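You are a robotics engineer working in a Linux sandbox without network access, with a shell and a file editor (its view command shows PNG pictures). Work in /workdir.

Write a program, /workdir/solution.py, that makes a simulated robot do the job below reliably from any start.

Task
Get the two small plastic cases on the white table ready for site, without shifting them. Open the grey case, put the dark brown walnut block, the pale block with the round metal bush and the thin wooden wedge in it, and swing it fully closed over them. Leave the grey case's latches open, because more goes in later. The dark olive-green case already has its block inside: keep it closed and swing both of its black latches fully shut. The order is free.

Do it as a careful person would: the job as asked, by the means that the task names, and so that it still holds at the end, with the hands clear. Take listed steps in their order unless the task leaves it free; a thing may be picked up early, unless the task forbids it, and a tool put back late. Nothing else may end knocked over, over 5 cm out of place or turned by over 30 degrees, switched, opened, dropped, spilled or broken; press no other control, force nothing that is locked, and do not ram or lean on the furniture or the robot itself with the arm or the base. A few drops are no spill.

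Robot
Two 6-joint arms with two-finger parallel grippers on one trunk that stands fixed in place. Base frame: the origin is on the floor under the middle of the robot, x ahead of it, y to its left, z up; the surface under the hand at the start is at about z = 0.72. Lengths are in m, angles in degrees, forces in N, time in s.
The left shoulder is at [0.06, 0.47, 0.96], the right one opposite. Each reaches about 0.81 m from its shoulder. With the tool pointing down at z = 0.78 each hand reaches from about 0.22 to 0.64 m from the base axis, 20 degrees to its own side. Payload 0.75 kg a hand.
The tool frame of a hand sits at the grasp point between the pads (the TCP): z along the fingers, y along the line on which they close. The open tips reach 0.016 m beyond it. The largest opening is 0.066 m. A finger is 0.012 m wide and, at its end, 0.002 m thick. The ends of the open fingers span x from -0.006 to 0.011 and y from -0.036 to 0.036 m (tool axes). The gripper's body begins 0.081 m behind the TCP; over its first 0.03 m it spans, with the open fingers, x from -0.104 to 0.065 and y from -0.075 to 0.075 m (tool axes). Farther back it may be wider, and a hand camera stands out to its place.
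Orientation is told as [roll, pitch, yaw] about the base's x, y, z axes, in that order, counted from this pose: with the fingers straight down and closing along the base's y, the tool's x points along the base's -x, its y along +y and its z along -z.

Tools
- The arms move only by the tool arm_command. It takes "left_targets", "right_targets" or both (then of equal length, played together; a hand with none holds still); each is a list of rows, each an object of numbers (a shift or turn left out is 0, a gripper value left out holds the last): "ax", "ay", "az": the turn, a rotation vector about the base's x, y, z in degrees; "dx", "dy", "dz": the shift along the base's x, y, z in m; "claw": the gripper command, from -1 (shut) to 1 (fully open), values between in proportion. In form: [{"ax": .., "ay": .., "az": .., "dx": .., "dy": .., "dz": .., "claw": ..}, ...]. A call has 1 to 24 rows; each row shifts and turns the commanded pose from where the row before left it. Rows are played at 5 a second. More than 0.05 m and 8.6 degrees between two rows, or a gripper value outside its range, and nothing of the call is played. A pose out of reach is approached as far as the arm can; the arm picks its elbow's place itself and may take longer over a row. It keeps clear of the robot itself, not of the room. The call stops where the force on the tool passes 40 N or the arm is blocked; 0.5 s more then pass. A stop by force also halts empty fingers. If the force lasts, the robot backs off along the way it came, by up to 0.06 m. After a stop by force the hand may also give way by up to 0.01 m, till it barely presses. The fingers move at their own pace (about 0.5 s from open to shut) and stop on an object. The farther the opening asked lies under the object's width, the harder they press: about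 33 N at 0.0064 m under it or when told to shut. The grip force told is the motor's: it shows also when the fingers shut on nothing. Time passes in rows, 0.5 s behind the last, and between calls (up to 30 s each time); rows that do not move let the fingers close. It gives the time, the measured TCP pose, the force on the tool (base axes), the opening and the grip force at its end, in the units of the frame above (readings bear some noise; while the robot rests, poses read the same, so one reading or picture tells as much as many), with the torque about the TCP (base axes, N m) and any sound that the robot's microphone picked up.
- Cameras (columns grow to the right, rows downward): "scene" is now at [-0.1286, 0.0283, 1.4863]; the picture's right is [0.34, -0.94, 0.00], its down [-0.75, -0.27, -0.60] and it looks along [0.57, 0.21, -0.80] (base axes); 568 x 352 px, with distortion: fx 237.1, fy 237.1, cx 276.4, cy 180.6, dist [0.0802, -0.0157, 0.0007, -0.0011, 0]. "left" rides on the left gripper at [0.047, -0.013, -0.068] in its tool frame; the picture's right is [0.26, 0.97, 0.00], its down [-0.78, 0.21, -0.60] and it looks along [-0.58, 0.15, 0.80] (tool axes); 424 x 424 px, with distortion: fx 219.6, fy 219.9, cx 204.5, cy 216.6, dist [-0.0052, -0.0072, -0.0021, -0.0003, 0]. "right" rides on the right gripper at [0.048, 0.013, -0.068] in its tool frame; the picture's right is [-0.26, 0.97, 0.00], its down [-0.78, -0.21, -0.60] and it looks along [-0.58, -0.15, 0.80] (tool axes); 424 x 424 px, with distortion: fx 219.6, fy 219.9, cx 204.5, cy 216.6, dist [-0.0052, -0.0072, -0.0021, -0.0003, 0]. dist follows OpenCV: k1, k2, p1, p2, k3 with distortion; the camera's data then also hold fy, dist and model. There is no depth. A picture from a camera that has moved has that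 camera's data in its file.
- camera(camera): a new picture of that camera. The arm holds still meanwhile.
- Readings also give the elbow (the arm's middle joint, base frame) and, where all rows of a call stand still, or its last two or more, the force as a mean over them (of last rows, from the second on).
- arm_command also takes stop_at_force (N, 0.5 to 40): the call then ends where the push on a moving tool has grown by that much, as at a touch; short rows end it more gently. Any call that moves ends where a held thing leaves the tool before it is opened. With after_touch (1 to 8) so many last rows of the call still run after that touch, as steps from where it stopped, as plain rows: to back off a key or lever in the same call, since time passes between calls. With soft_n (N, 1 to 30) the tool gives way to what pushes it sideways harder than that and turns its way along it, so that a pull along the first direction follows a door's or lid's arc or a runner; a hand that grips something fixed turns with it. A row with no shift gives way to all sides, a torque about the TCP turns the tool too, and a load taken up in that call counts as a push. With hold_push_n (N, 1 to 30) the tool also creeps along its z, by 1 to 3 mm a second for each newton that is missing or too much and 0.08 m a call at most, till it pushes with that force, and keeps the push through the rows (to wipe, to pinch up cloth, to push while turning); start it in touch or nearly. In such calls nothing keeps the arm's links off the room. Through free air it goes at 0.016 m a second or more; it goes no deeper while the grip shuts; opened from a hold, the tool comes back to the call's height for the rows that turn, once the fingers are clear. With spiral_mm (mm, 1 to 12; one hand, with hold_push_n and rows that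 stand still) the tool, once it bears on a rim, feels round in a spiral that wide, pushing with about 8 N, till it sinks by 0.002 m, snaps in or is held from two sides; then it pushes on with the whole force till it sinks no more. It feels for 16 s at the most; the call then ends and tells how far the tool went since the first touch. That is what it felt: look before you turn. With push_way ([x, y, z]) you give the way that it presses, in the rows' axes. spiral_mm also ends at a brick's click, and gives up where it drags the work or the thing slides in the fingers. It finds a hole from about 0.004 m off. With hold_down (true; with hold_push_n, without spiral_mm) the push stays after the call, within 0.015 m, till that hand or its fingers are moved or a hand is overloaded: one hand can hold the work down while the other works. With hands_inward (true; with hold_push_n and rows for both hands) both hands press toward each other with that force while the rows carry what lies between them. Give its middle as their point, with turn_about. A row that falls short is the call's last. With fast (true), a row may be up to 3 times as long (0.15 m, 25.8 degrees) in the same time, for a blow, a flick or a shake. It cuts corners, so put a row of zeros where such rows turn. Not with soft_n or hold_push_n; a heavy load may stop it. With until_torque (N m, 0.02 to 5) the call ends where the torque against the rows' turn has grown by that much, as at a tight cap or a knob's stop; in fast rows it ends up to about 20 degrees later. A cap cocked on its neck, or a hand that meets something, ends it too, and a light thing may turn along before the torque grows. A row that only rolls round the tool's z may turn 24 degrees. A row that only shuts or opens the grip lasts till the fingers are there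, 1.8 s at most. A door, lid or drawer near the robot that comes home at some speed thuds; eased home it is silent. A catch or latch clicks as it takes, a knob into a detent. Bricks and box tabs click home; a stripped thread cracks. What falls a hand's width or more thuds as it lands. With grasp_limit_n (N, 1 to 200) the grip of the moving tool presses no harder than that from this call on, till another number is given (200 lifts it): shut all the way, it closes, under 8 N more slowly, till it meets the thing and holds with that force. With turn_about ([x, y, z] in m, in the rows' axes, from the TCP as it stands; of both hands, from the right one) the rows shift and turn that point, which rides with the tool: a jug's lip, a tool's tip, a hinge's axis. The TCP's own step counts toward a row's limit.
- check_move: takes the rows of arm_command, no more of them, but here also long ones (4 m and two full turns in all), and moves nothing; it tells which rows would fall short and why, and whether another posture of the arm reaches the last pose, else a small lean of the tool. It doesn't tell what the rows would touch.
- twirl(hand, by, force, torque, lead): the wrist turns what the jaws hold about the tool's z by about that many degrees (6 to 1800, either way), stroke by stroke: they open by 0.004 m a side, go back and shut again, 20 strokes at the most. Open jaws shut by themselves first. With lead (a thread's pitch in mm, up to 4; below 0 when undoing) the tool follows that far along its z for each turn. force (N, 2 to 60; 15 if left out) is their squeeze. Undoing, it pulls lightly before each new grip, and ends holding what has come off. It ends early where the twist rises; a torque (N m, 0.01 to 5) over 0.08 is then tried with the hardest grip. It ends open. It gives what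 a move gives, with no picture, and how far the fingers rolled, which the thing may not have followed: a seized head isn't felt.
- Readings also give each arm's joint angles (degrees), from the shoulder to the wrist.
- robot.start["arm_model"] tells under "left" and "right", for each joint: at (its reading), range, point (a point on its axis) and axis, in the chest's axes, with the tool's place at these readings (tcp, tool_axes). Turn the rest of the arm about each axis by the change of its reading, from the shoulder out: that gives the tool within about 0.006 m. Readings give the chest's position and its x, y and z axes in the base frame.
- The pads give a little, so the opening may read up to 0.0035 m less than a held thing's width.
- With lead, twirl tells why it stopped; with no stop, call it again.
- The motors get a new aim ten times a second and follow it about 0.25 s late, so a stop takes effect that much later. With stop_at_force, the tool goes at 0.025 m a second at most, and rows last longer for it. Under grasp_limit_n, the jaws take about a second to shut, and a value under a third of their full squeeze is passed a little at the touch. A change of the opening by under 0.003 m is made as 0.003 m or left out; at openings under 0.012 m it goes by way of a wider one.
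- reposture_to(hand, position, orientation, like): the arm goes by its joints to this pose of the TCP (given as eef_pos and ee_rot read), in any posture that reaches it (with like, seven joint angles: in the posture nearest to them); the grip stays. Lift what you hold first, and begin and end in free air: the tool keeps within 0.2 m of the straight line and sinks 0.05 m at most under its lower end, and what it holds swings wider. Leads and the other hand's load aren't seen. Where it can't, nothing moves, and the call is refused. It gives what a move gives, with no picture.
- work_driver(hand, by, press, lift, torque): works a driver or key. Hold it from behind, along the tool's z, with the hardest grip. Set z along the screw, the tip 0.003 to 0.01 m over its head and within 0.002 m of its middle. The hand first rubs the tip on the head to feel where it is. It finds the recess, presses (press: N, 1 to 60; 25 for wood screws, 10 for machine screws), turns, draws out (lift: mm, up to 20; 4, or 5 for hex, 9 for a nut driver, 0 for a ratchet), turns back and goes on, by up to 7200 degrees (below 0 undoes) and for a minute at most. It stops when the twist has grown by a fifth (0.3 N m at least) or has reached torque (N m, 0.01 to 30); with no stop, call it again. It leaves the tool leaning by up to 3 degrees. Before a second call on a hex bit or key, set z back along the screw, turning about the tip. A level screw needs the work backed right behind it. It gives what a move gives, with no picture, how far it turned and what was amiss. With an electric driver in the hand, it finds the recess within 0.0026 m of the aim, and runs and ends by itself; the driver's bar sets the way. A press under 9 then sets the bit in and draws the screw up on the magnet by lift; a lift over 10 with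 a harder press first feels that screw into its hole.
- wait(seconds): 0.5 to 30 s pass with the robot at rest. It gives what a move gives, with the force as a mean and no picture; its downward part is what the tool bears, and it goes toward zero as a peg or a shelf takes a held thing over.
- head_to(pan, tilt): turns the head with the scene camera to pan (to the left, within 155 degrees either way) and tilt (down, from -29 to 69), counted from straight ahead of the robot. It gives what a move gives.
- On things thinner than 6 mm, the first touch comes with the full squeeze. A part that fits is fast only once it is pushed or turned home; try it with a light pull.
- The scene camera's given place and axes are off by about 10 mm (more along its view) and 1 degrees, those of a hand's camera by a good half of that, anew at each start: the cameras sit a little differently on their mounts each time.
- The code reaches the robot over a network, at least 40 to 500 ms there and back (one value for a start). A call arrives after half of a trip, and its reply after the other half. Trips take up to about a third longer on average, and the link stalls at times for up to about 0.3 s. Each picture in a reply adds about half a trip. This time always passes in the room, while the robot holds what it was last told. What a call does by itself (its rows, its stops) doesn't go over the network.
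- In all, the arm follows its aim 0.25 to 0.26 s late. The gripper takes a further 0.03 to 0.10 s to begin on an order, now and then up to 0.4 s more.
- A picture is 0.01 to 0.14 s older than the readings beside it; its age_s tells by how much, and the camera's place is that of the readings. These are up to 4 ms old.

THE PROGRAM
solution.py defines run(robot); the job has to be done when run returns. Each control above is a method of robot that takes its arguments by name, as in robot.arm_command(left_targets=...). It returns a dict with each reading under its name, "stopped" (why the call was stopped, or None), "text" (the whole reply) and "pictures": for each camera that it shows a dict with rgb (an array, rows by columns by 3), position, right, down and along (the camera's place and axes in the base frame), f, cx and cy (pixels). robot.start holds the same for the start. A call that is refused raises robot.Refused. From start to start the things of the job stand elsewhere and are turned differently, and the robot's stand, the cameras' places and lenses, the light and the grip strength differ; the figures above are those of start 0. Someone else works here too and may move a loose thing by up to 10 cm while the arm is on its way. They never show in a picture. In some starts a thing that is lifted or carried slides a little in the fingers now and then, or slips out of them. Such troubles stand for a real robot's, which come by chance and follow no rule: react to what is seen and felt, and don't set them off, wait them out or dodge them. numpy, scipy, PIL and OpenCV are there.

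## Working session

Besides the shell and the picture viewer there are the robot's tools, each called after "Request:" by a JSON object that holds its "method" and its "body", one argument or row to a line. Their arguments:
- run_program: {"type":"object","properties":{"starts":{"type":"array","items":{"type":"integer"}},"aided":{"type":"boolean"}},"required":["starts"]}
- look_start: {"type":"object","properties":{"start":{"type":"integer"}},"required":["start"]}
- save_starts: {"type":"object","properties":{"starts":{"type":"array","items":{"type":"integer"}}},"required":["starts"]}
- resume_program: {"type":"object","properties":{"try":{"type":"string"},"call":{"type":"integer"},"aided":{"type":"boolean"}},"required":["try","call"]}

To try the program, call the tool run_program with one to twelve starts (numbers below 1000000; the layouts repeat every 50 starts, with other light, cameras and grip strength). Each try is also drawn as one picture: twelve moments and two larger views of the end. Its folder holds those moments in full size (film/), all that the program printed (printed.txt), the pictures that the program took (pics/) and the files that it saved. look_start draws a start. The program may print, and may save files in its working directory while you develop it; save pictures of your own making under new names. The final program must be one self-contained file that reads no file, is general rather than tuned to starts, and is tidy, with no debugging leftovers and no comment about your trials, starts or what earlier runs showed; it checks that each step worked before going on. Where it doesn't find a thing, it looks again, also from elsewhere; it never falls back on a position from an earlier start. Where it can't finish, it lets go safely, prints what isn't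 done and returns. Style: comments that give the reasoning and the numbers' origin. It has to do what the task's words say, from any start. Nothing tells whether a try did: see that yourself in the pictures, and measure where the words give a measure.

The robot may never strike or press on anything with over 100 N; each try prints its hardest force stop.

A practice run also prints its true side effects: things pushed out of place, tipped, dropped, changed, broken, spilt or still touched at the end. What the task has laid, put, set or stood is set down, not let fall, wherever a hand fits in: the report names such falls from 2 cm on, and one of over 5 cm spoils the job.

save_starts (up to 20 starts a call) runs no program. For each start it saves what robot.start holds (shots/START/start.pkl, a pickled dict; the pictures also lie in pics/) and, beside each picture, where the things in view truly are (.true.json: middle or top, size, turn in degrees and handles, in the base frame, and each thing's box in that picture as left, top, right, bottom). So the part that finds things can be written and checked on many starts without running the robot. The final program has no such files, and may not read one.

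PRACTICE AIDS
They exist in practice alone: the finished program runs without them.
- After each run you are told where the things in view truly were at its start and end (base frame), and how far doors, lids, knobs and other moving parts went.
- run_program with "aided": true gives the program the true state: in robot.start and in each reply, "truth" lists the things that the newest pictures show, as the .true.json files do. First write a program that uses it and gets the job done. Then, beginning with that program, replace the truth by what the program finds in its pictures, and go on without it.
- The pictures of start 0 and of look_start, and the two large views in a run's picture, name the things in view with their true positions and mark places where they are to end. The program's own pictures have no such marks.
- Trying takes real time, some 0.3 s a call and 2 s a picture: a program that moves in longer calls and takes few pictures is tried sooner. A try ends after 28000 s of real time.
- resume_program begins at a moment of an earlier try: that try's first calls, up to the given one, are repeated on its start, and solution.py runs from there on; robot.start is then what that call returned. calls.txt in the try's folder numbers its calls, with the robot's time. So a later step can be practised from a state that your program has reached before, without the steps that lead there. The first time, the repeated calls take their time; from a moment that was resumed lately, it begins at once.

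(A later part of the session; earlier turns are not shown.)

Request:
{"method": "resume_program", "body": {
  "try": "040_start44",
  "call": 91,
  "aided": true
}}

```text
start 44: the program ran to its end; ended at 282 s after 68 calls; force stops 0; side effects: jig case lid was changed; picture: runs/043_start44/film.png
truly, at the start (base frame, m): rough walnut block middle [0.39, 0.405, 0.74], turned 151.0 degrees; bushed block middle [0.355, 0.25, 0.741], turned 90.0 degrees; left latch middle [0.424, -0.02, 0.804], turned to 70.0 degrees (shut 0.0, open 70.0); right latch middle [0.424, -0.161, 0.804], turned to 70.0 degrees (shut 0.0, open 70.0); oak wedge middle [0.362, 0.119, 0.729], turned -92.0 degrees; brass bush middle [0.354, 0.25, 0.765], slid to 0.0 (shut 0.0, open 0.016); right latch middle [0.415, 0.133, 0.765], turned to 70.0 degrees (shut 0.0, open 70.0); left latch middle [0.414, 0.274, 0.765], turned to 70.0 degrees (shut 0.0, open 70.0); hinge jig case lid middle [0.598, -0.09, 0.854], turned to -0.0 degrees (shut 0.0, open 105.0); pull jig case lid middle [0.587, 0.205, 0.815], turned to -0.0 degrees (shut 0.0, open 105.0); shop rag middle [0.518, 0.151, 0.721], its own corners [[0.664, 0.04, 0.721], [0.622, 0.295, 0.721], [0.382, 0.26, 0.721], [0.423, 0.004, 0.721]], 100% lying open; nut driver middle [0.385, 0.579, 0.853], turned 90.0 degrees
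truly, at the end (base frame, m): rough walnut block middle [0.39, 0.405, 0.74], turned 151.0 degrees; pull jig case inside top [0.59, 0.205, 0.727], turned -90.0 degrees; bushed block middle [0.355, 0.25, 0.741], turned 90.0 degrees; left latch middle [0.451, -0.02, 0.825], turned to 0.1 degrees (shut 0.0, open 70.0); right latch middle [0.451, -0.161, 0.824], turned to 0.0 degrees (shut 0.0, open 70.0); oak wedge middle [0.354, 0.136, 0.729], turned -95.0 degrees; brass bush middle [0.354, 0.25, 0.765], slid to 0.0 (shut 0.0, open 0.016); left latch middle [0.414, 0.274, 0.767], turned to 70.0 degrees (shut 0.0, open 70.0); shop rag middle [0.518, 0.151, 0.721], its own corners [[0.664, 0.04, 0.721], [0.622, 0.295, 0.721], [0.382, 0.26, 0.721], [0.423, 0.004, 0.721]], 100% lying open; pull jig case middle [0.569, 0.205, 0.758], turned -90.0 degrees; hinge jig case middle [0.579, -0.09, 0.776], turned -90.0 degrees; hinge jig case lid middle [0.598, -0.09, 0.854], turned to -0.0 degrees (shut 0.0, open 105.0); pull jig case lid middle [0.732, 0.207, 0.94], turned to 80.5 degrees (shut 0.0, open 105.0)
truly, parts that move: left latch turns from 0 (shut) to 70 (open) degrees: 70 at the start, 0.1 to 70 on the way, 0.1 at the end; right latch turns from 0 (shut) to 70 (open) degrees: 70 at the start, 0 to 70 on the way, 0 at the end; brass bush slides from 0 (shut) to 16 (open) mm: 0 at the start, 0 to 0 on the way, 0 at the end; right latch turns from 0 (shut) to 70 (open) degrees: 70 at the start, 70 to 70 on the way, 70 at the end; left latch turns from 0 (shut) to 70 (open) degrees: 70 at the start, 70 to 70 on the way, 70 at the end; hinge jig case lid turns from 0 (shut) to 105 (open) degrees: -0 at the start, -0 to -0 on the way, -0 at the end; pull jig case lid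 turns from 0 (shut) to 105 (open) degrees: -0 at the start, -0 to 80.5 on the way, 80.5 at the end; right latch turns from 0 (shut) to 70 (open) degrees: 70 at the start, 70 to 70 on the way, 70 at the end
cpu 5
```

```bash
cd /workdir && grep -v near runs/$(ls runs | tail -1)/notes.txt | cut -c1-160
```

```text
[189 c101] down 0 [ 2.1 -1.5  4.1] [-7.6  9.7  8.9]
[191 c102] down 2 [ 2.6 -2.1  3.4] [ 5.3 -6.  11.6]
[193 c103] down 4 [ 2.7 -3.7  3.3] [-6.5  9.7  9.8]
[194 c104] down 6 [ 2.9 -3.8  2.7] [ 1.5 -2.7 19.6]
[196 c105] down 8 [ 3.3 -4.2  2.8] [-0.1 -3.9 18.6]
[199 c107] drag [  4.7 -12.6   2. ] [-6.3 12.8 12.6] TRUE oak wedge [363 118 729] -93.0 0
[202 c109] drag [  4.7 -21.    0.4] [-5.3 12.7 13.3] TRUE oak wedge [363 117 729] -93.0 0
[204 c111] drag [  5.2 -30.5  -1.1] [-6.  11.7 12.2] TRUE oak wedge [363 116 729] -93.0 0
[207 c113] now [361.8 119.6 726.4] yaw -93.2 tilt 0.0 TRUE oak wedge [362 117 729] -93.0 0
[216 c117] down 0 [-1.   1.2  3.5] [-1.6 -0.2 12.1]
[217 c118] down 2 [ 0.3 -0.8  3.1] [-6.5  9.4 13.1]
[219 c119] down 4 [ 1.5 -2.2  2.6] [-8.   7.  13.5]
[221 c121] drag [0.6 4.4 3.1] [  8.5 -12.4  -5.2] TRUE oak wedge [362 123 729] -94.0 0
[223 c123] drag [ 1.5 10.6  3.2] [  7.2 -12.8  -5. ] TRUE oak wedge [363 129 729] -94.0 0
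[225 c125] drag [ 1.1 17.2  3.3] [  7.9 -12.3  -4. ] TRUE oak wedge [362 135 729] -94.0 0
[228 c127] now [361.7 137.6 726.2] yaw -94.1 tilt 0.0 TRUE oak wedge [362 136 729] -94.0 0
[234 c129] down 0 [ 2.3 -1.5  3.2] [-6.7  9.9 10.7]
[236 c130] down 2 [ 2.7 -2.3  2.7] [-2.8  3.8 11.8]
[237 c131] down 4 [ 2.9 -2.4  2.3] [-2.8  1.5 14.8]
[239 c132] down 6 [ 3.9 -3.5  2.4] [-3.7  4.1 15.9]
[241 c133] down 8 [ 4.3 -4.   2.2] [ 3.6 -6.3 18.8]
[243 c134] down 10 [ 4.6 -4.9  2.2] [-6.9  8.  19.3]
[245 c135] down 12 [ 4.8 -5.5  2. ] [-2.8  3.6 20.4]
[248 c137] drag [  7.6 -13.6   0.7] [-4.5 12.  18.9] TRUE oak wedge [363 134 729] -94.0 0
[251 c139] drag [  7.1 -22.8  -0.6] [-2.1  7.4 16.3] TRUE oak wedge [363 133 729] -94.0 0
[254 c141] drag [  5.9 -32.7  -2.3] [-5.  11.6 14.8] TRUE oak wedge [363 132 729] -94.0 0
[257 c143] now [361.  135.5 727. ] yaw -94.7 tilt 0.0 TRUE oak wedge [362 133 729] -95.0 0
[267 c148] down 0 [ 0.  -1.7  2.5] [-7.   8.8 11.6]
[268 c149] down 2 [ 0.6 -2.1  1.9] [-0.4 -2.3 11.9]
[270 c150] down 4 [ 1.  -2.2  1.9] [-7.   4.7 13.9]
[272 c151] down 6 [ 2.7 -4.7  1.4] [-6.   8.1 15.6]
[274 c153] drag [-1.7 -4.8  2.1] [ 11.5 -10.8  -3.2] TRUE oak wedge [360 133 729] -95.0 0
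[276 c155] drag [-6.3 -4.   1.8] [ 10.4 -10.2  -4.5] TRUE oak wedge [358 134 729] -95.0 0
[279 c157] drag [-12.3  -3.7   1.7] [10.1 -9.6 -4.7] TRUE oak wedge [356 135 729] -95.0 1
[282 c159] now [353.9 138.4 726.3] yaw -95.2 tilt 0.0 TRUE oak wedge [354 136 729] -95.0 0
```

```bash
cd /workdir && grep -l DROP runs/*/notes.txt | tr '\n' ' '; cat > dev/t50.py <<'E'
import glob,re,numpy as np
for f in sorted(glob.glob('/workdir/runs/*/notes.txt')):
    L=open(f).read().split('\n'); case=None
    for i,l in enumerate(L):
        m=re.search(r'grey case \[([^\]]*)\]',l)
        if m and 'refit' not in l: case=np.array(m.group(1).split(),float)
        if 'DROP' in l and case is not None:
            name=l.split('DROP ')[1].split()[0]; ph=re.search(r' (\d\.\d+) \[',l).group(1)
            t=None
            for k in L[i+1:i+14]:
                if re.match(r'\[\d+ c\d+\] '+name,k) and 'TRUE' in k: t=k.split('TRUE')[1]; break
            m=re.search(r'\[([^\]]*)\] (\S+) (\S+)',t or l.split('TRUE')[1])
            nxt=next((k.split('] ',1)[1][:60] for k in L[i+3:] if 'pack '+name in k or 'TROUBLE' in k and 'left the tool' not in k),'')
            print(f.split('/')[-2],name,ph,(np.array(m.group(1).split(),float)-case[:3]*1000).round().astype(int) if m else None,m and m.group(2),m and m.group(3),'|',nxt)
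E
python3 dev/t50.py
```

```text
runs/032_start21/notes.txt runs/032_start24/notes.txt runs/032_start25/notes.txt runs/032_start26/notes.txt runs/035_start21/notes.txt runs/035_start27/notes.txt runs/035_start28/notes.txt runs/035_start29/notes.txt runs/035_start30/notes.txt 032_start21 wedge 0.01 [-378 -117  -62] 90.0 0 | pack wedge cost 0.2 room 15 hold [-20.   0.  10.] shift [0. 
032_start21 bushed 1.75 [-235   24  -24] -170.0 90 | TROUBLE the left hand finds no clear way to [0.46  0.384 0.8
032_start21 walnut 1.07 [-242  171  -52] -15.0 0 | pack walnut block cost 1.4 room 11 hold [ 3.  0. 14.] shift 
032_start24 wedge 0.6 [-378 -116  -62] 91.0 0 | pack wedge cost 0.1 room 14 hold [-14.   0.  10.] shift [0. 
032_start24 bushed 1.18 [-463   79 -752] 156.0 144 | TROUBLE the bushed block is nowhere to be seen
032_start24 walnut 1.63 [-151   13  -37] 6.0 90 | pack walnut block cost 1.9 room 8 hold [15.  5. -0.] shift [
032_start25 wedge 0.5 [-386 -112  -64] 86.0 0 | pack wedge cost 0.1 room 11 hold [-21.   0.   9.] shift [0. 
032_start25 bushed 1.35 [-400  -98  -54] -91.0 0 | pack bushed block cost 0.5 room 9 hold [-15.   0.   5.] shif
032_start25 walnut 0.31 [-283  210  -55] -133.0 0 | pack walnut block cost 1.4 room 18 hold [-3.  0. 14.] shift 
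032_start26 wedge 1.08 [-379 -106  -66] 87.0 0 | pack wedge cost 0.0 room 10 hold [-18.   0.  10.] shift [0. 
032_start26 bushed 0.96 [-388  123  -57] -171.0 0 | pack bushed block cost 0.4 room 11 hold [-8.  0.  6.] shift 
032_start26 bushed 0.68 [-387  124  -57] -171.0 0 | pack bushed block cost 0.4 room 9 hold [-8.  0.  6.] shift [
032_start26 walnut 1.68 [-130   50  -30] 172.0 20 | TROUBLE the walnut block is nowhere to be seen
035_start21 wedge 0.81 [-378 -117  -62] 90.0 0 | pack wedge cost 0.9 room 11 hold [-32.   0.  10.] shift [0. 
035_start21 bushed 1.85 [-210   31  -23] -163.0 90 | pack bushed block cost 0.0 room 15 hold [-26.   0.  -4.] shi
035_start21 walnut 1.8 [-118   49  -45] -6.0 0 | TROUBLE the walnut block fell into the case, and there is no
035_start27 wedge 1.27 [-292 -189  -60] 22.0 0 | TROUBLE the bushed block is not between the fingers as it sh
035_start27 walnut 1.48 [-200  222  -52] 87.0 0 | pack walnut block cost 0.2 room 9 hold [3. 0. 5.] shift [8. 
035_start27 bushed 1.28 [-265  149  -33] -1.0 180 | pack bushed block cost 4 room 19 hold [ 4.  0. 42.] shift [0
035_start28 wedge 1.89 [-180  -51  -60] -154.0 0 | pack wedge cost 0.9 room 3 hold [-32.   0.  10.] shift [0. 0
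035_start28 bushed 1.49 [-380  218 -767] 14.0 90 | TROUBLE there is no room to grasp the bushed block
035_start28 walnut 1.96 [-91  28 -52] -170.0 1 | pack walnut block cost 1.4 room 10 hold [-3.  0. 14.] shift 
035_start29 wedge 1.85 [-211  -35  -62] 0.0 0 | pack wedge cost 0.2 room 10 hold [-15.   0.   9.] shift [0. 
035_start29 bushed 1.04 [-372  157  -60] -85.0 0 | pack bushed block cost 1.0 room 9 hold [ 4.  0. 16.] shift [
035_start29 walnut 1.71 [-73  24 -43] -139.0 90 | pack walnut block cost 0.5 room 10 hold [-9. 14. -0.] shift 
035_start30 wedge 1.78 [-183  -42  -59] 8.0 0 | pack wedge cost 0.4 room 2 hold [ 1.  0. 10.] shift [0. 0. 4
035_start30 bushed 1.13 [-719  172 -767] 71.0 90 | TROUBLE a finger has met something beside the walnut block
035_start30 walnut 1.19 [-328  202  -57] 53.0 0 | pack walnut block cost 0.4 room 18 hold [-3.  0.  4.] shift 
```

```bash
cd /workdir && wc -l src/*.py && ls dev | head -100 && cat src/00_head.py src/10_arm.py
```

```text
   14 src/00_head.py
  295 src/10_arm.py
  113 src/20_view.py
  193 src/30_shapes.py
  183 src/40_calib.py
  230 src/50_find.py
  223 src/60_plan.py
  522 src/70_job.py
 1773 total
a.txt
b.txt
base0.py
build.py
c.txt
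collect.py
dbg.py
digest.py
drop.py
e1.py
e2.py
e3.py
e4.py
e5.py
e50.py
e51.py
e52.py
e53.py
e54.py
e55.py
e56.py
e57.py
e58.py
e6.py
e7.py
e8.py
ed.py
final.py
final_039.py
kin.py
lib.py
log3.pkl
log4.pkl
m1.png
m2.png
mont.py
mounts.pkl
mounts2.pkl
mounts3.pkl
ov.py
pm.py
sfm.py
sfm0.pkl
spy.py
src_039
summ.py
t1.py
t10.py
t11.py
t12.py
t13.py
t14.py
t15.py
t16.py
t17.py
t18.py
t19.py
t2.py
t20.py
t21.py
t22.py
t23.py
t24.py
t25.py
t26.py
t27.py
t28.py
t29.py
t3.py
t30.py
t31.py
t32.py
t33.py
t34.py
t35.py
t36.py
t37.py
t38.py
t39.py
t4.py
t40.py
t41.py
t42.py
t43.py
t44.py
t45.py
t46.py
t47.py
t48.py
t49.py
t5.py
t50.py
t6.py
t7.py
t8.py
t9.py
x1.py
x1a.py
x2.py
x3.py
"""Pack three wooden pieces into the grey case and close it, and latch the olive case.

The arms read their poses several degrees wrong, while the jaws clear a block by only 3 mm a side.
So the program first takes pictures with both hand cameras from many places, and calibrates the
arms on them. It finds the cases and the pieces by fitting the edges of their shapes to these
pictures, and fits them again from close by before it touches one.

The right hand swings the olive case's latches shut. The left hand opens the grey case, sets the
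pieces down in it and closes it. The cases are light and stand loose, so lid and latches are led
along their arcs. Each step is checked by picture, grip or sound; after one that fails, the hand
draws back, looks the table over again and goes on from what it sees.

A pose is a pair (place, axes) in the base frame. Lengths are in m, except where mm are named.
"""
import contextlib
import copy
import functools
import itertools

import cv2
import numpy as np
from scipy.ndimage import gaussian_filter1d
from scipy.spatial import ConvexHull
from scipy.spatial.transform import Rotation

UP = np.array([0.0, 0.0, 1.0])
TOOL_DOWN = np.diag([-1.0, 1.0, -1.0])      # the tool's axes at roll = pitch = yaw = 0
FULL_GAP = 0.066                            # the jaws' largest opening and the table's height, as the task gives them
TABLE = 0.72


class Trouble(Exception):
    """A step that did not work; the text says what was seen."""


def turn(vector):
    """Rotation matrix of a rotation vector in radians."""
    return cv2.Rodrigues(np.asarray(vector, float))[0]


def turn_between(a, b):
    """Rotation vector, in radians, that takes the axes a to the axes b."""
    return Rotation.from_matrix(b @ a.T).as_rotvec()


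def about(axis, degrees):
    return turn(np.eye(3)["xyz".index(axis)] * np.radians(degrees))


def tool_axes(roll=0.0, pitch=0.0, yaw=0.0):
    return about("z", yaw) @ about("y", pitch) @ about("x", roll) @ TOOL_DOWN


def unit(v):
    return v / np.maximum(np.linalg.norm(v, axis=-1, keepdims=True), 1e-12)


def joined(a, b):
    """The pose b, given in the frame a."""
    return a[0] + a[1] @ b[0], a[1] @ b[1]


def inverted(pose):
    return -pose[1].T @ pose[0], pose[1].T


def raised(pose, height):
    return pose[0] + height * UP, pose[1]


def backed(pose, length):
    """A tool pose drawn back along the fingers."""
    return pose[0] - length * pose[1][:, 2], pose[1]


def apart(a, b):
    """How far two poses differ, at the most, for points 0.05 m from their origin."""
    return np.linalg.norm(a[0] - b[0]) + 0.05 * np.linalg.norm(turn_between(a[1], b[1]))


def cross(a, b):
    """np.cross, without its overhead on small arrays."""
    return a[..., [1, 2, 0]] * b[..., [2, 0, 1]] - a[..., [2, 0, 1]] * b[..., [1, 2, 0]]


def steps(a, b, length, angle):
    """Poses from a (left out) to b, no more than that length and angle apart."""
    shift, spin = b[0] - a[0], turn_between(a[1], b[1])
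    count = int(np.ceil(max(np.linalg.norm(shift) / length, np.linalg.norm(spin) / angle, 1e-3)))
    return [(a[0] + shift * k / count, turn(spin * k / count) @ a[1]) for k in range(1, count + 1)]


# ---------------------------------------------------------------- the arms

class Arm:
    """One arm, worked in true poses.

    The motors' readings differ from the true joint angles by fixed offsets, and the hand's
    camera sits off its nominal mount. Both are found by calibrate(); from then on every pose
    that goes in or out of this class is a true one.
    """

    JOINTS = [0, 1, 3, 4, 5, 6]             # the third entry of the readings is no joint

    def __init__(self, robot, side):
        self.robot, self.side = robot, side
        start = robot.start
        model = start["arm_model"][side]
        chest, chest_axes = np.array(start["chest position"]), np.array(start["chest axes"])
        self.at = np.radians(model["at"])[self.JOINTS]
        self.limits = np.radians(model["range"])[self.JOINTS]
        self.points = chest + np.array(model["point"])[self.JOINTS] @ chest_axes
        self.axes = unit(np.array(model["axis"])[self.JOINTS] @ chest_axes)
        self.tcp = chest + np.array(model["tcp"]) @ chest_axes
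        self.tool = Rotation.from_matrix((np.array(model["tool_axes"]) @ chest_axes).T).as_matrix()
        self.offsets = np.zeros(6)
        self.take(start)
        self.command = self.read
        self.sag = np.zeros(6)              # shift and turn by which the command must lead, besides the play
        self.lead, self.slack = np.zeros(6), np.zeros(6)    # each joint's last lead, and its play beyond the usual
        place, axes = camera_pose(start["pictures"][side])
        self.nominal_mount = (self.read[1].T @ (place - self.read[0]), self.read[1].T @ axes)
        self.mount = self.nominal_mount
        self.white = np.zeros(3)            # the table's colour in this hand's camera
        self.clarity = 0.9                  # how strongly edges show in it, against a good camera
        self.heard = ""

    def forward(self, q):
        """Tool place and axes, and each joint's point and axis, at the joint angles q."""
        axes, shift, points, ways = np.eye(3), np.zeros(3), [], []
        for point, axis, angle in zip(self.points, self.axes, q - self.at):
            points.append(axes @ point + shift)
            ways.append(axes @ axis)
            axes = axes @ turn(axis * angle)
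            shift = points[-1] - axes @ point
        return axes @ self.tcp + shift, axes @ self.tool, np.array(points), np.array(ways)

    def inverse(self, place, axes, q):
        """Joint angles near q for a tool pose (damped Newton steps), and whether they reach it."""
        q = q.copy()
        for _ in range(40):
            p, r, points, ways = self.forward(q)
            error = np.r_[place - p, 0.2 * turn_between(r, axes)]
            if np.abs(error).max() < 1e-5:
                return q, True
            jacobian = np.r_[cross(ways, p - points).T, 0.2 * ways.T]
            step = np.linalg.solve(jacobian.T @ jacobian + 1e-6 * np.eye(6), jacobian.T @ error)
            q += step * min(1.0, 0.3 / np.abs(step).max())
        return q, False

    def take(self, reply):
        """Take the readings of a reply."""
        self.reply = reply
        self.read = (np.array(reply[self.side + "_eef_pos"]), tool_axes(*reply[self.side + "_ee_rot"]))
        rounded = np.radians(reply[self.side + "_joint angles"])[self.JOINTS]
        self.q = self.polish(*self.read, rounded)
        self.gap = reply[self.side + "_finger_gap"]

    def polish(self, place, axes, q):
        """The angles are told to 0.1 degree only; the pose is finer, except near a singularity."""
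        finer, reached = self.inverse(place, axes, q)
        return finer if reached and np.abs(finer - q).max() < 0.1 else q

    @property
    def pose(self):
        return self.forward(self.q + self.offsets)[:2]

    def solve(self, pose, near=None):
        """True joint angles for a pose, or None if it is out of reach or at a joint's end.

        Without near, the posture is the usual one, with the elbow up and the wrist not flipped.
        """
        if near is None:
            wrist = pose[0] - 0.2 * pose[1][:, 2] - self.points[0]
            heading = np.arctan2(wrist[1], wrist[0]) * self.axes[0, 2]
            near = np.r_[heading, np.radians([15, 85, 0, 70, 0])]
            _, axes, _, ways = self.forward(near)
            near[5] = turn_between(axes, pose[1]) @ ways[5]
        q, reached = self.inverse(*pose, near)
        q[5] = (q[5] + np.pi) % (2 * np.pi) - np.pi
        room = np.minimum(q - self.offsets - self.limits[:, 0], self.limits[:, 1] - q + self.offsets)
        return q if reached and room.min() > 0.04 else None

    def play(self, q):
        """How far friction lets each joint trail its command, as measured on moves through free air.

        At the shoulder it grows with the load, that is, with how far out the hand is.
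        """
        place, axes = self.forward(q)[:2]
        out = np.linalg.norm((place - 0.1 * axes[:, 2] - self.points[1])[:2])
        return np.maximum(np.radians([0.15, 0.38 + 1.5 * out, 0.38, 0.12, 0.2, 0.18]) + self.slack, 0.001)

    def send(self, rows, **options):
        reply = self.robot.arm_command(**{self.side + "_targets": rows}, **options)
        self.take(reply)
        self.heard += str(reply.get("heard", ""))
        return reply["stopped"] or next((key for key in reply if "out of reach" in key), None)

    def move(self, *poses, pace=0.03, claw=None, free=True, **options):
        """Take the tool through these poses by at most pace (m) a row. Returns why it stopped, or None.

        The way starts at the measured pose, and each joint's command leads by its play. What a move
        falls short is made good in the next, unless the hand is not free but guided by a thing.
        """
        path, last = [self.q + self.offsets], self.pose
        for pose in poses:
            for step in steps(last, pose, pace, min(0.11, 4 * pace)):
                path.append(self.solve(step, path[-1]))
                if path[-1] is None or np.abs(path[-1] - path[-2]).max() > 1:
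                    raise Trouble(f"the {self.side} arm can't reach {pose[0].round(3)}")
            last = pose
        shift, spin = self.sag[:3], turn(self.sag[3:])
        lead = self.inverse(self.command[0] - shift, spin.T @ self.command[1], self.q)[0] - self.q
        commands = [self.command]
        for k, (a, b) in enumerate(zip(path, path[1:])):
            play = self.play(b)
            lead = np.clip(lead + play * (b - a) / 0.0005, -play, play)
            for q in ([a, b] if k == 0 else [b]):       # the first row only takes up the play
                place, axes = self.forward(q - self.offsets + lead)[:2]
                commands += steps(commands[-1], (place + shift, spin @ axes), 0.048, 0.145)     # a row's limits
        rows = []
        for a, b in zip(commands, commands[1:]):
            values = np.r_[b[0] - a[0], np.degrees(turn_between(a[1], b[1]))]
            rows.append(dict(zip(("dx", "dy", "dz", "ax", "ay", "az"), values.tolist())))
            if claw is not None:
                rows[-1]["claw"] = 2 * claw / FULL_GAP - 1
        calls = (self.send(rows[first:first + 24], **options) for first in range(0, len(rows), 24))
        stopped = next(filter(None, calls), None)
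        if stopped or apart(last, self.pose) > 0.035:       # over three times the centimetre that the arm may sag
            # After a stop the robot goes on from where it stands; else from the command that holds it there.
            self.command = self.read if self.reply["stopped"] else (self.read[0] + shift, spin @ self.read[1])
            return stopped or "it fell short"
        self.command = commands[-1]
        if free:
            self.learn(path[-1] - path[0], path[-1] - self.q - self.offsets, lead)
        return None

    def learn(self, way, short, lead):
        """Learn from how far (joint angles) a move fell short.

        Where a joint has turned back on a short way, half of that is put down to its play: then the
        lead for the other direction stays as it was, and small corrections don't swing to and fro.
        """
        if np.abs(way[:3]).max() < 0.15:
            short = 0.8 * short
            half = np.where(lead * self.lead < 0, short / 2, 0)
            self.slack = np.clip(self.slack + half * np.sign(lead), -0.003, 0.006)
            short -= half
        else:
            self.slack /= 2
        self.lead = lead
        now, wanted = self.forward(self.q), self.forward(self.q + short)
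        self.sag += np.r_[wanted[0] - now[0], turn_between(now[1], wanted[1])]

    def go(self, *poses, **options):
        """A move that nothing is meant to stop. With the elbow stretched, friction alone can; then it goes on."""
        for _ in range(3):
            stopped = self.move(*poses, **options)
            if not stopped:
                return
            if "force" not in stopped or self.q[2] > np.radians(60):
                break
            poses = poses[np.argmin([apart(pose, self.pose) for pose in poses]):]
        raise Trouble(f"the {self.side} arm was stopped: {stopped}")

    def reach(self, pose, within=0.001, **options):
        """Move through free air until the tool is that near the pose."""
        for _ in range(5):
            self.go(pose, **options)
            if np.abs(self.pose[0] - pose[0]).max() < within:
                return

    def feel(self, pose, pace):
        """A short move; says whether it arrived or something held it back.

        The joints give about 0.5 mm for each newton, which tells a touch better than the force reading does.
        """
        way, learnt = unit(pose[0] - self.pose[0]), (self.sag.copy(), self.slack.copy())
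        self.go(pose, pace=pace)
        note("   feel", ((self.pose[0] - pose[0]) * 1000).round(1), self.force)
        if (pose[0] - self.pose[0]) @ way < 0.006:
            return True
        self.sag, self.slack = learnt
        return False

    def way(self, *poses):
        """Close-set poses and joint angles on straight lines through far ones, or None if out of reach.

        The tool turns as it would if the joints went evenly, so it goes round the way that they allow.
        """
        way = [(self.pose, self.q + self.offsets)]
        for pose in poses:
            (first, start), goal = way[-1], self.solve(pose)
            if goal is None:
                return None
            count = int(max(np.linalg.norm(pose[0] - first[0]) / 0.029, np.abs(goal - start).max() / 0.08)) + 1
            for t in np.arange(1, count + 1) / count:
                step = first[0] + (pose[0] - first[0]) * t, self.forward(start + (goal - start) * t)[1]
                q = self.solve(step, way[-1][1])
                if q is None or np.abs(q - way[-1][1]).max() > 0.6:
                    return None
                way.append((step, q))
        return way[1:]

    def grip(self, gap, **options):
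        self.send([{"claw": 2 * gap / FULL_GAP - 1}] * 3, **options)

    def look(self):
        return View(self, self.robot.camera(camera=self.side)["pictures"][self.side])
```

```bash
cd /workdir && cat src/60_plan.py
```

```text
# ---------------------------------------------------------------- planning

# Choices are weighed by costs that add up: 1 is a slight drawback, 4 and more a last resort.
CARRY = 0.095       # a lift that takes a piece from the table or the case's floor 0.02 m over the rim


def hand_at(pose, gap):
    return moved(hand(round(gap, 3)), *pose)


def forearm_at(arm, q):
    points = arm.forward(q)[2]
    along = unit(points[3] - points[4])
    side = unit(cross(UP, along))
    return [FOREARM.moved(points[4], np.c_[along, side, cross(along, side)])]


def strain(arm, pose):
    """How awkward a pose is: 0 if easy, inf if out of reach, more with the wrist's axes in line or the elbow stretched.

    With the elbow bent by 45 degrees or less, friction alone reads 30 to 40 N, which can stop a move.
    """
    q = arm.solve(pose)
    if q is None:
        return np.inf
    elbow, wrist = np.degrees(q[[2, 4]])
    return np.inf if elbow < 25 or wrist < 6 else max(max(70 - elbow, 0) ** 2 / 20 ** 2, (20 - wrist) / 14)


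def rest_frame(piece):
    """Axes along, across and up for the face that a piece lies on, in its own frame, and its half sizes along them."""
    rests = [about("x", angle) for angle in (0, 90, 180, 270)]
    if piece.name == "bushed block":        # the only one that fits under the lid on its end
        rests += [about("y", 90), about("y", 270)]
    rest = max(rests, key=lambda r: (piece.pose[1] @ r)[2, 2])
    return rest, np.abs(rest.T @ piece.size) / 2


class Grasp:
    """A way to hold a piece: the tool's pose in the piece's frame, the width held, and what that costs.

    With no width, the fingers are shut and their tips bear on the piece's top.
    """

    def __init__(self, hold, width, depth, cost):
        self.hold, self.width, self.cost = hold, width, cost
        self.depth = depth                                  # of the fingertips under the piece's top
        self.gap = width and min(width + 0.016, FULL_GAP)   # on the way in
        self.release = min(width + 0.008, FULL_GAP)
        self.tool = self.room = self.shift = None           # filled in by best_grasp or best_drag


def grasps(piece):
    """All grasps that are worth a try, the best first: upright, deep and at the centre of mass."""
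    rest, half = rest_frame(piece)
    thin, outline, every = piece.name == "wedge", piece.shape[0].points @ rest, []
    offsets, depths = np.arange(-48, 49, 6) / 1000, [2 * half[2] - 0.003] if thin else [0.03, 0.02]
    for offset, tilt, depth, flip in itertools.product(offsets, range(-40, 41, 10), depths, (0, 180)):
        along = piece.middle + offset
        if -half[0] + 0.011 < along < (0.005 if thin else half[0] - 0.011):     # the wedge's thin end is too low
            axes = about("y", tilt) @ about("z", flip) @ TOOL_DOWN
            tip = np.array([along + (0 if thin else 0.016 * axes[0, 2]), 0, half[2] - depth])
            width = np.ptp(outline[np.abs(outline[:, 0] - tip[0]) < 0.006, 1])
            every.append(Grasp((rest @ (tip - axes @ FINGERTIP), rest @ axes), width, depth,
                               (offset / 0.02) ** 2 + (tilt / 30) ** 2 + (depth < depths[0])))
    if piece.name == "bushed block" and piece.pose[1][2, 2] > 0.9:
        for yaw in range(0, 360, 30):       # by the rim of its bush, if there is no room beside it
            axes = about("z", yaw) @ TOOL_DOWN
            every.append(Grasp((np.array([0, 0, 0.026]) - axes @ FINGERTIP, axes), 0.028, 0.018, 4))
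    return sorted(every, key=lambda grasp: grasp.cost)


def spots(piece, case, others):
    """Places on the case's floor, 8 mm clear of its walls and the others, as (cost, pose)."""
    rest, thin = rest_frame(piece)[0], piece.name == "wedge"
    grid = np.stack(np.meshgrid(np.arange(-0.255, -0.03, 0.006), np.arange(-0.075, 0.076, 0.006)), -1).reshape(-1, 2)
    found = []
    for yaw in (0, 180, 90, 270):
        own = all_corners(piece.shape) @ rest @ about("z", yaw).T
        low, high = grid + own.min(0)[:2], grid + own.max(0)[:2]
        room = np.minimum(low - INSIDE[:, 0], INSIDE[:, 1] - high).min(1)
        for solid in others:
            corners = case.local(solid.corners)[:, :2]
            room = np.minimum(room, np.maximum(corners.min(0) - high, low - corners.max(0)).max(1))
        axes = case.frame[1] @ about("z", yaw) @ rest.T
        found += [(np.sum(((spot - piece.home) / 0.02) ** 2) + 3 * (yaw % 180 > 0) + 2 * (yaw == 180 and thin),
                   (case.at(np.r_[spot, FLOOR - own[:, 2].min()]), axes)) for spot in grid[room > 0.008]]
    return found


def spots_on(block, wedge):
    """Places for the wedge on top of a block, for when the fingers no longer fit in beside the blocks."""
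    (rest, half), (own, thickness) = rest_frame(block), rest_frame(wedge)
    rise = half[2] + thickness[2]
    if rise > 0.036:                        # it would stand out over the rim
        return []
    return [(6, joined(block.pose, (rest @ UP * rise, rest @ about("z", yaw) @ own.T))) for yaw in (0, 180)]


def squeeze(room, enough):
    """The cost of having less room than enough."""
    return np.inf if room < 0.001 else 8 * max(1 - room / enough, 0) ** 2 + (room < enough)


def swept(piece, a, b, obstacles):
    """A piece's clearance on the way from one shift to another."""
    return clearance([Solid(np.r_[s.corners + a, s.corners + b], 0.01) for s in piece.solids()], obstacles)


def way_out(piece, obstacles):
    """The first move of a lift: off the table, and sideways if an open latch or the like overhangs the piece."""
    lift, options = 0.004 * UP, []
    least = min(swept(piece, lift, lift, obstacles) - 0.001, 0.005)
    for length, angle in [(0, 0), *itertools.product((0.008, 0.016, 0.024), range(0, 360, 30))]:
        shift = lift + about("z", angle) @ [length, 0, 0]
        if swept(piece, lift, shift, obstacles) >= least:
            overhead = min(swept(piece, shift, shift + CARRY * UP, obstacles), 0.006)
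            options.append(((length - shift[0] / 2) / 8 - overhead, shift))     # short, and not towards the table's edge
    return min(options, key=lambda option: option[0])[1]


def best_spot(arm, hold, gap, free, obstacles, limit=np.inf):
    """The cheapest of the free spots that the hand, holding a piece so, can go down to: (cost, pose)."""
    best, tried = (limit, None), 0
    for cost, spot in free:
        if cost >= best[0] or tried > 60:
            break
        tool = joined(spot, hold)
        wrist = tool[0] - 0.2 * tool[1][:, 2]
        if np.linalg.norm(wrist - arm.points[1]) > 0.595:   # the arm's length from shoulder to wrist
            continue
        tried += 1
        room = clearance(hand_at(tool, gap), obstacles)
        if cost + squeeze(room, 0.012) < best[0]:
            room = min(room, *(clearance(hand_at(raised(tool, rise), gap), obstacles) for rise in (0.05, CARRY)))
            cost += squeeze(room, 0.012) + 2 * max(strain(arm, tool), strain(arm, raised(tool, CARRY)))
            best = min(best, (cost, spot), key=lambda option: option[0])
    return best


def best_grasp(arm, piece, free, obstacles):
    """The grasp that serves best both for picking the piece up and for setting it down, or None."""
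    best, bush, shift = (np.inf, None), piece.solids()[1:], way_out(piece, obstacles)
    for grasp in grasps(piece):
        if not free or grasp.cost + free[0][0] >= best[0]:
            break
        tool = joined(piece.pose, grasp.hold)
        grasp.cost += 3 * sum(apart(tool, failed) < 0.015 for failed in piece.failed)
        room = clearance(hand_at(tool, grasp.gap), obstacles)
        if grasp.cost + squeeze(room, 0.008) >= best[0] or clearance(hand_at(tool, grasp.gap), bush) < 0.006:
            continue
        lifted = [(tool[0] + shift + rise * UP, tool[1]) for rise in (0, 0.015, 0.03, 0.05, CARRY)]
        awkward = max(strain(arm, pose) for pose in (tool, backed(tool, 0.07), lifted[-1]))
        if awkward == np.inf:
            continue
        room = min(room, clearance(forearm_at(arm, arm.solve(tool)), obstacles),
                   *(clearance(hand_at(backed(tool, length), grasp.gap), obstacles) for length in (0.02, 0.045, 0.07)),
                   *(clearance(hand_at(pose, grasp.width), obstacles) for pose in lifted))
        cost = grasp.cost + squeeze(room, 0.008) + 2 * awkward
        if cost + free[0][0] < best[0]:
            more, spot = best_spot(arm, grasp.hold, grasp.release, free, obstacles, best[0] - cost)
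            if spot is not None:
                grasp.tool, grasp.room, grasp.shift = tool, room, shift
                best = cost + more, grasp
    return best[1]


def drag_shifts(piece, obstacles, edge):
    """Level shifts after which there is more room for an upright grasp of a piece, as (cost, shift), the best first."""
    holds, found = grasps(piece)[:2], []

    def cramp(shift):
        pose = piece.pose[0] + shift, piece.pose[1]
        room = max(clearance(hand_at(joined(pose, grasp.hold), grasp.gap), obstacles) for grasp in holds)
        return max(0.012 - room, 0) / 0.002

    now, least = cramp(0), min(clearance(piece.solids(), obstacles) - 0.002, 0.004)
    for angle in range(0, 360, 15):
        for length in (0.012, 0.02, 0.03, 0.045, 0.06, 0.08, 0.1, 0.13, 0.16, 0.2):
            shift = about("z", angle) @ [length, 0, 0]
            margin = piece.pose[0][0] + shift[0] - edge             # of its middle, from the table's edge
            if swept(piece, 0, shift, obstacles) < least or margin < 0.025 and shift[0] < 0:
                break
            left = cramp(shift)
            if left < now - 2:                                      # 4 mm more room is worth the trouble
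                found.append((left + length / 0.04 + max(0.05 - margin, 0) / 0.01, shift))
    return sorted(found, key=lambda option: option[0])


def presses(piece):
    """Ways to set the shut fingertips on a piece's top, the best first: upright and over its centre of mass."""
    along, planes = piece.pose[1] @ rest_frame(piece)[0][:, 0], piece.solids()[0].planes
    planes, every, leans = planes[planes[:, 2] > 0.1], [], (0, -15, 15, -30, 30)
    for offset, roll, pitch, yaw in itertools.product((0, -0.026, 0.026), leans, leans, range(0, 360, 45)):
        tip, axes = piece.pose[0] + (piece.middle + offset * (piece.name != "wedge")) * along, tool_axes(roll, pitch, yaw)
        tip[2] = np.min(-(planes[:, :2] @ tip[:2] + planes[:, 3]) / planes[:, 2])
        every.append(Grasp(joined(inverted(piece.pose), (tip - axes @ FINGERTIP, axes)), 0, 0,
                           (offset / 0.02) ** 2 + (roll ** 2 + pitch ** 2) / 25 ** 2 + min(yaw, 360 - yaw) / 180))
    return sorted(every, key=lambda press: press.cost)


def best_drag(arm, piece, obstacles, edge):
    """The best way to draw a cramped piece to where the fingers fit in beside it, or None."""
    best, bush, ways = (np.inf, None), piece.solids()[1:], presses(piece)
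    for first, shift in drag_shifts(piece, obstacles, edge)[:6]:
        for press in ways:
            if first + press.cost >= best[0]:
                break
            tool = joined(piece.pose, press.hold)
            cost = first + press.cost + 3 * sum(apart(tool, failed) < 0.015 for failed in piece.failed)
            if cost + squeeze(clearance(hand_at(tool, 0), obstacles + bush), 0.008) >= best[0]:
                continue
            poses = [tool] + steps(tool, (tool[0] + shift, tool[1]), 0.03, 1)
            poses += [backed(pose, length) for pose in (poses[0], poses[-1]) for length in (0.035, 0.07)]
            cost += 2 * max(strain(arm, pose) for pose in poses)
            if cost < best[0]:
                room = min(clearance(hand_at(pose, 0) + forearm_at(arm, arm.solve(pose)), obstacles) for pose in poses)
                if cost + squeeze(room, 0.008) < best[0]:
                    press.tool, press.room, press.shift = tool, room, shift
                    best = cost + squeeze(room, 0.008), press
    return best[1]
```

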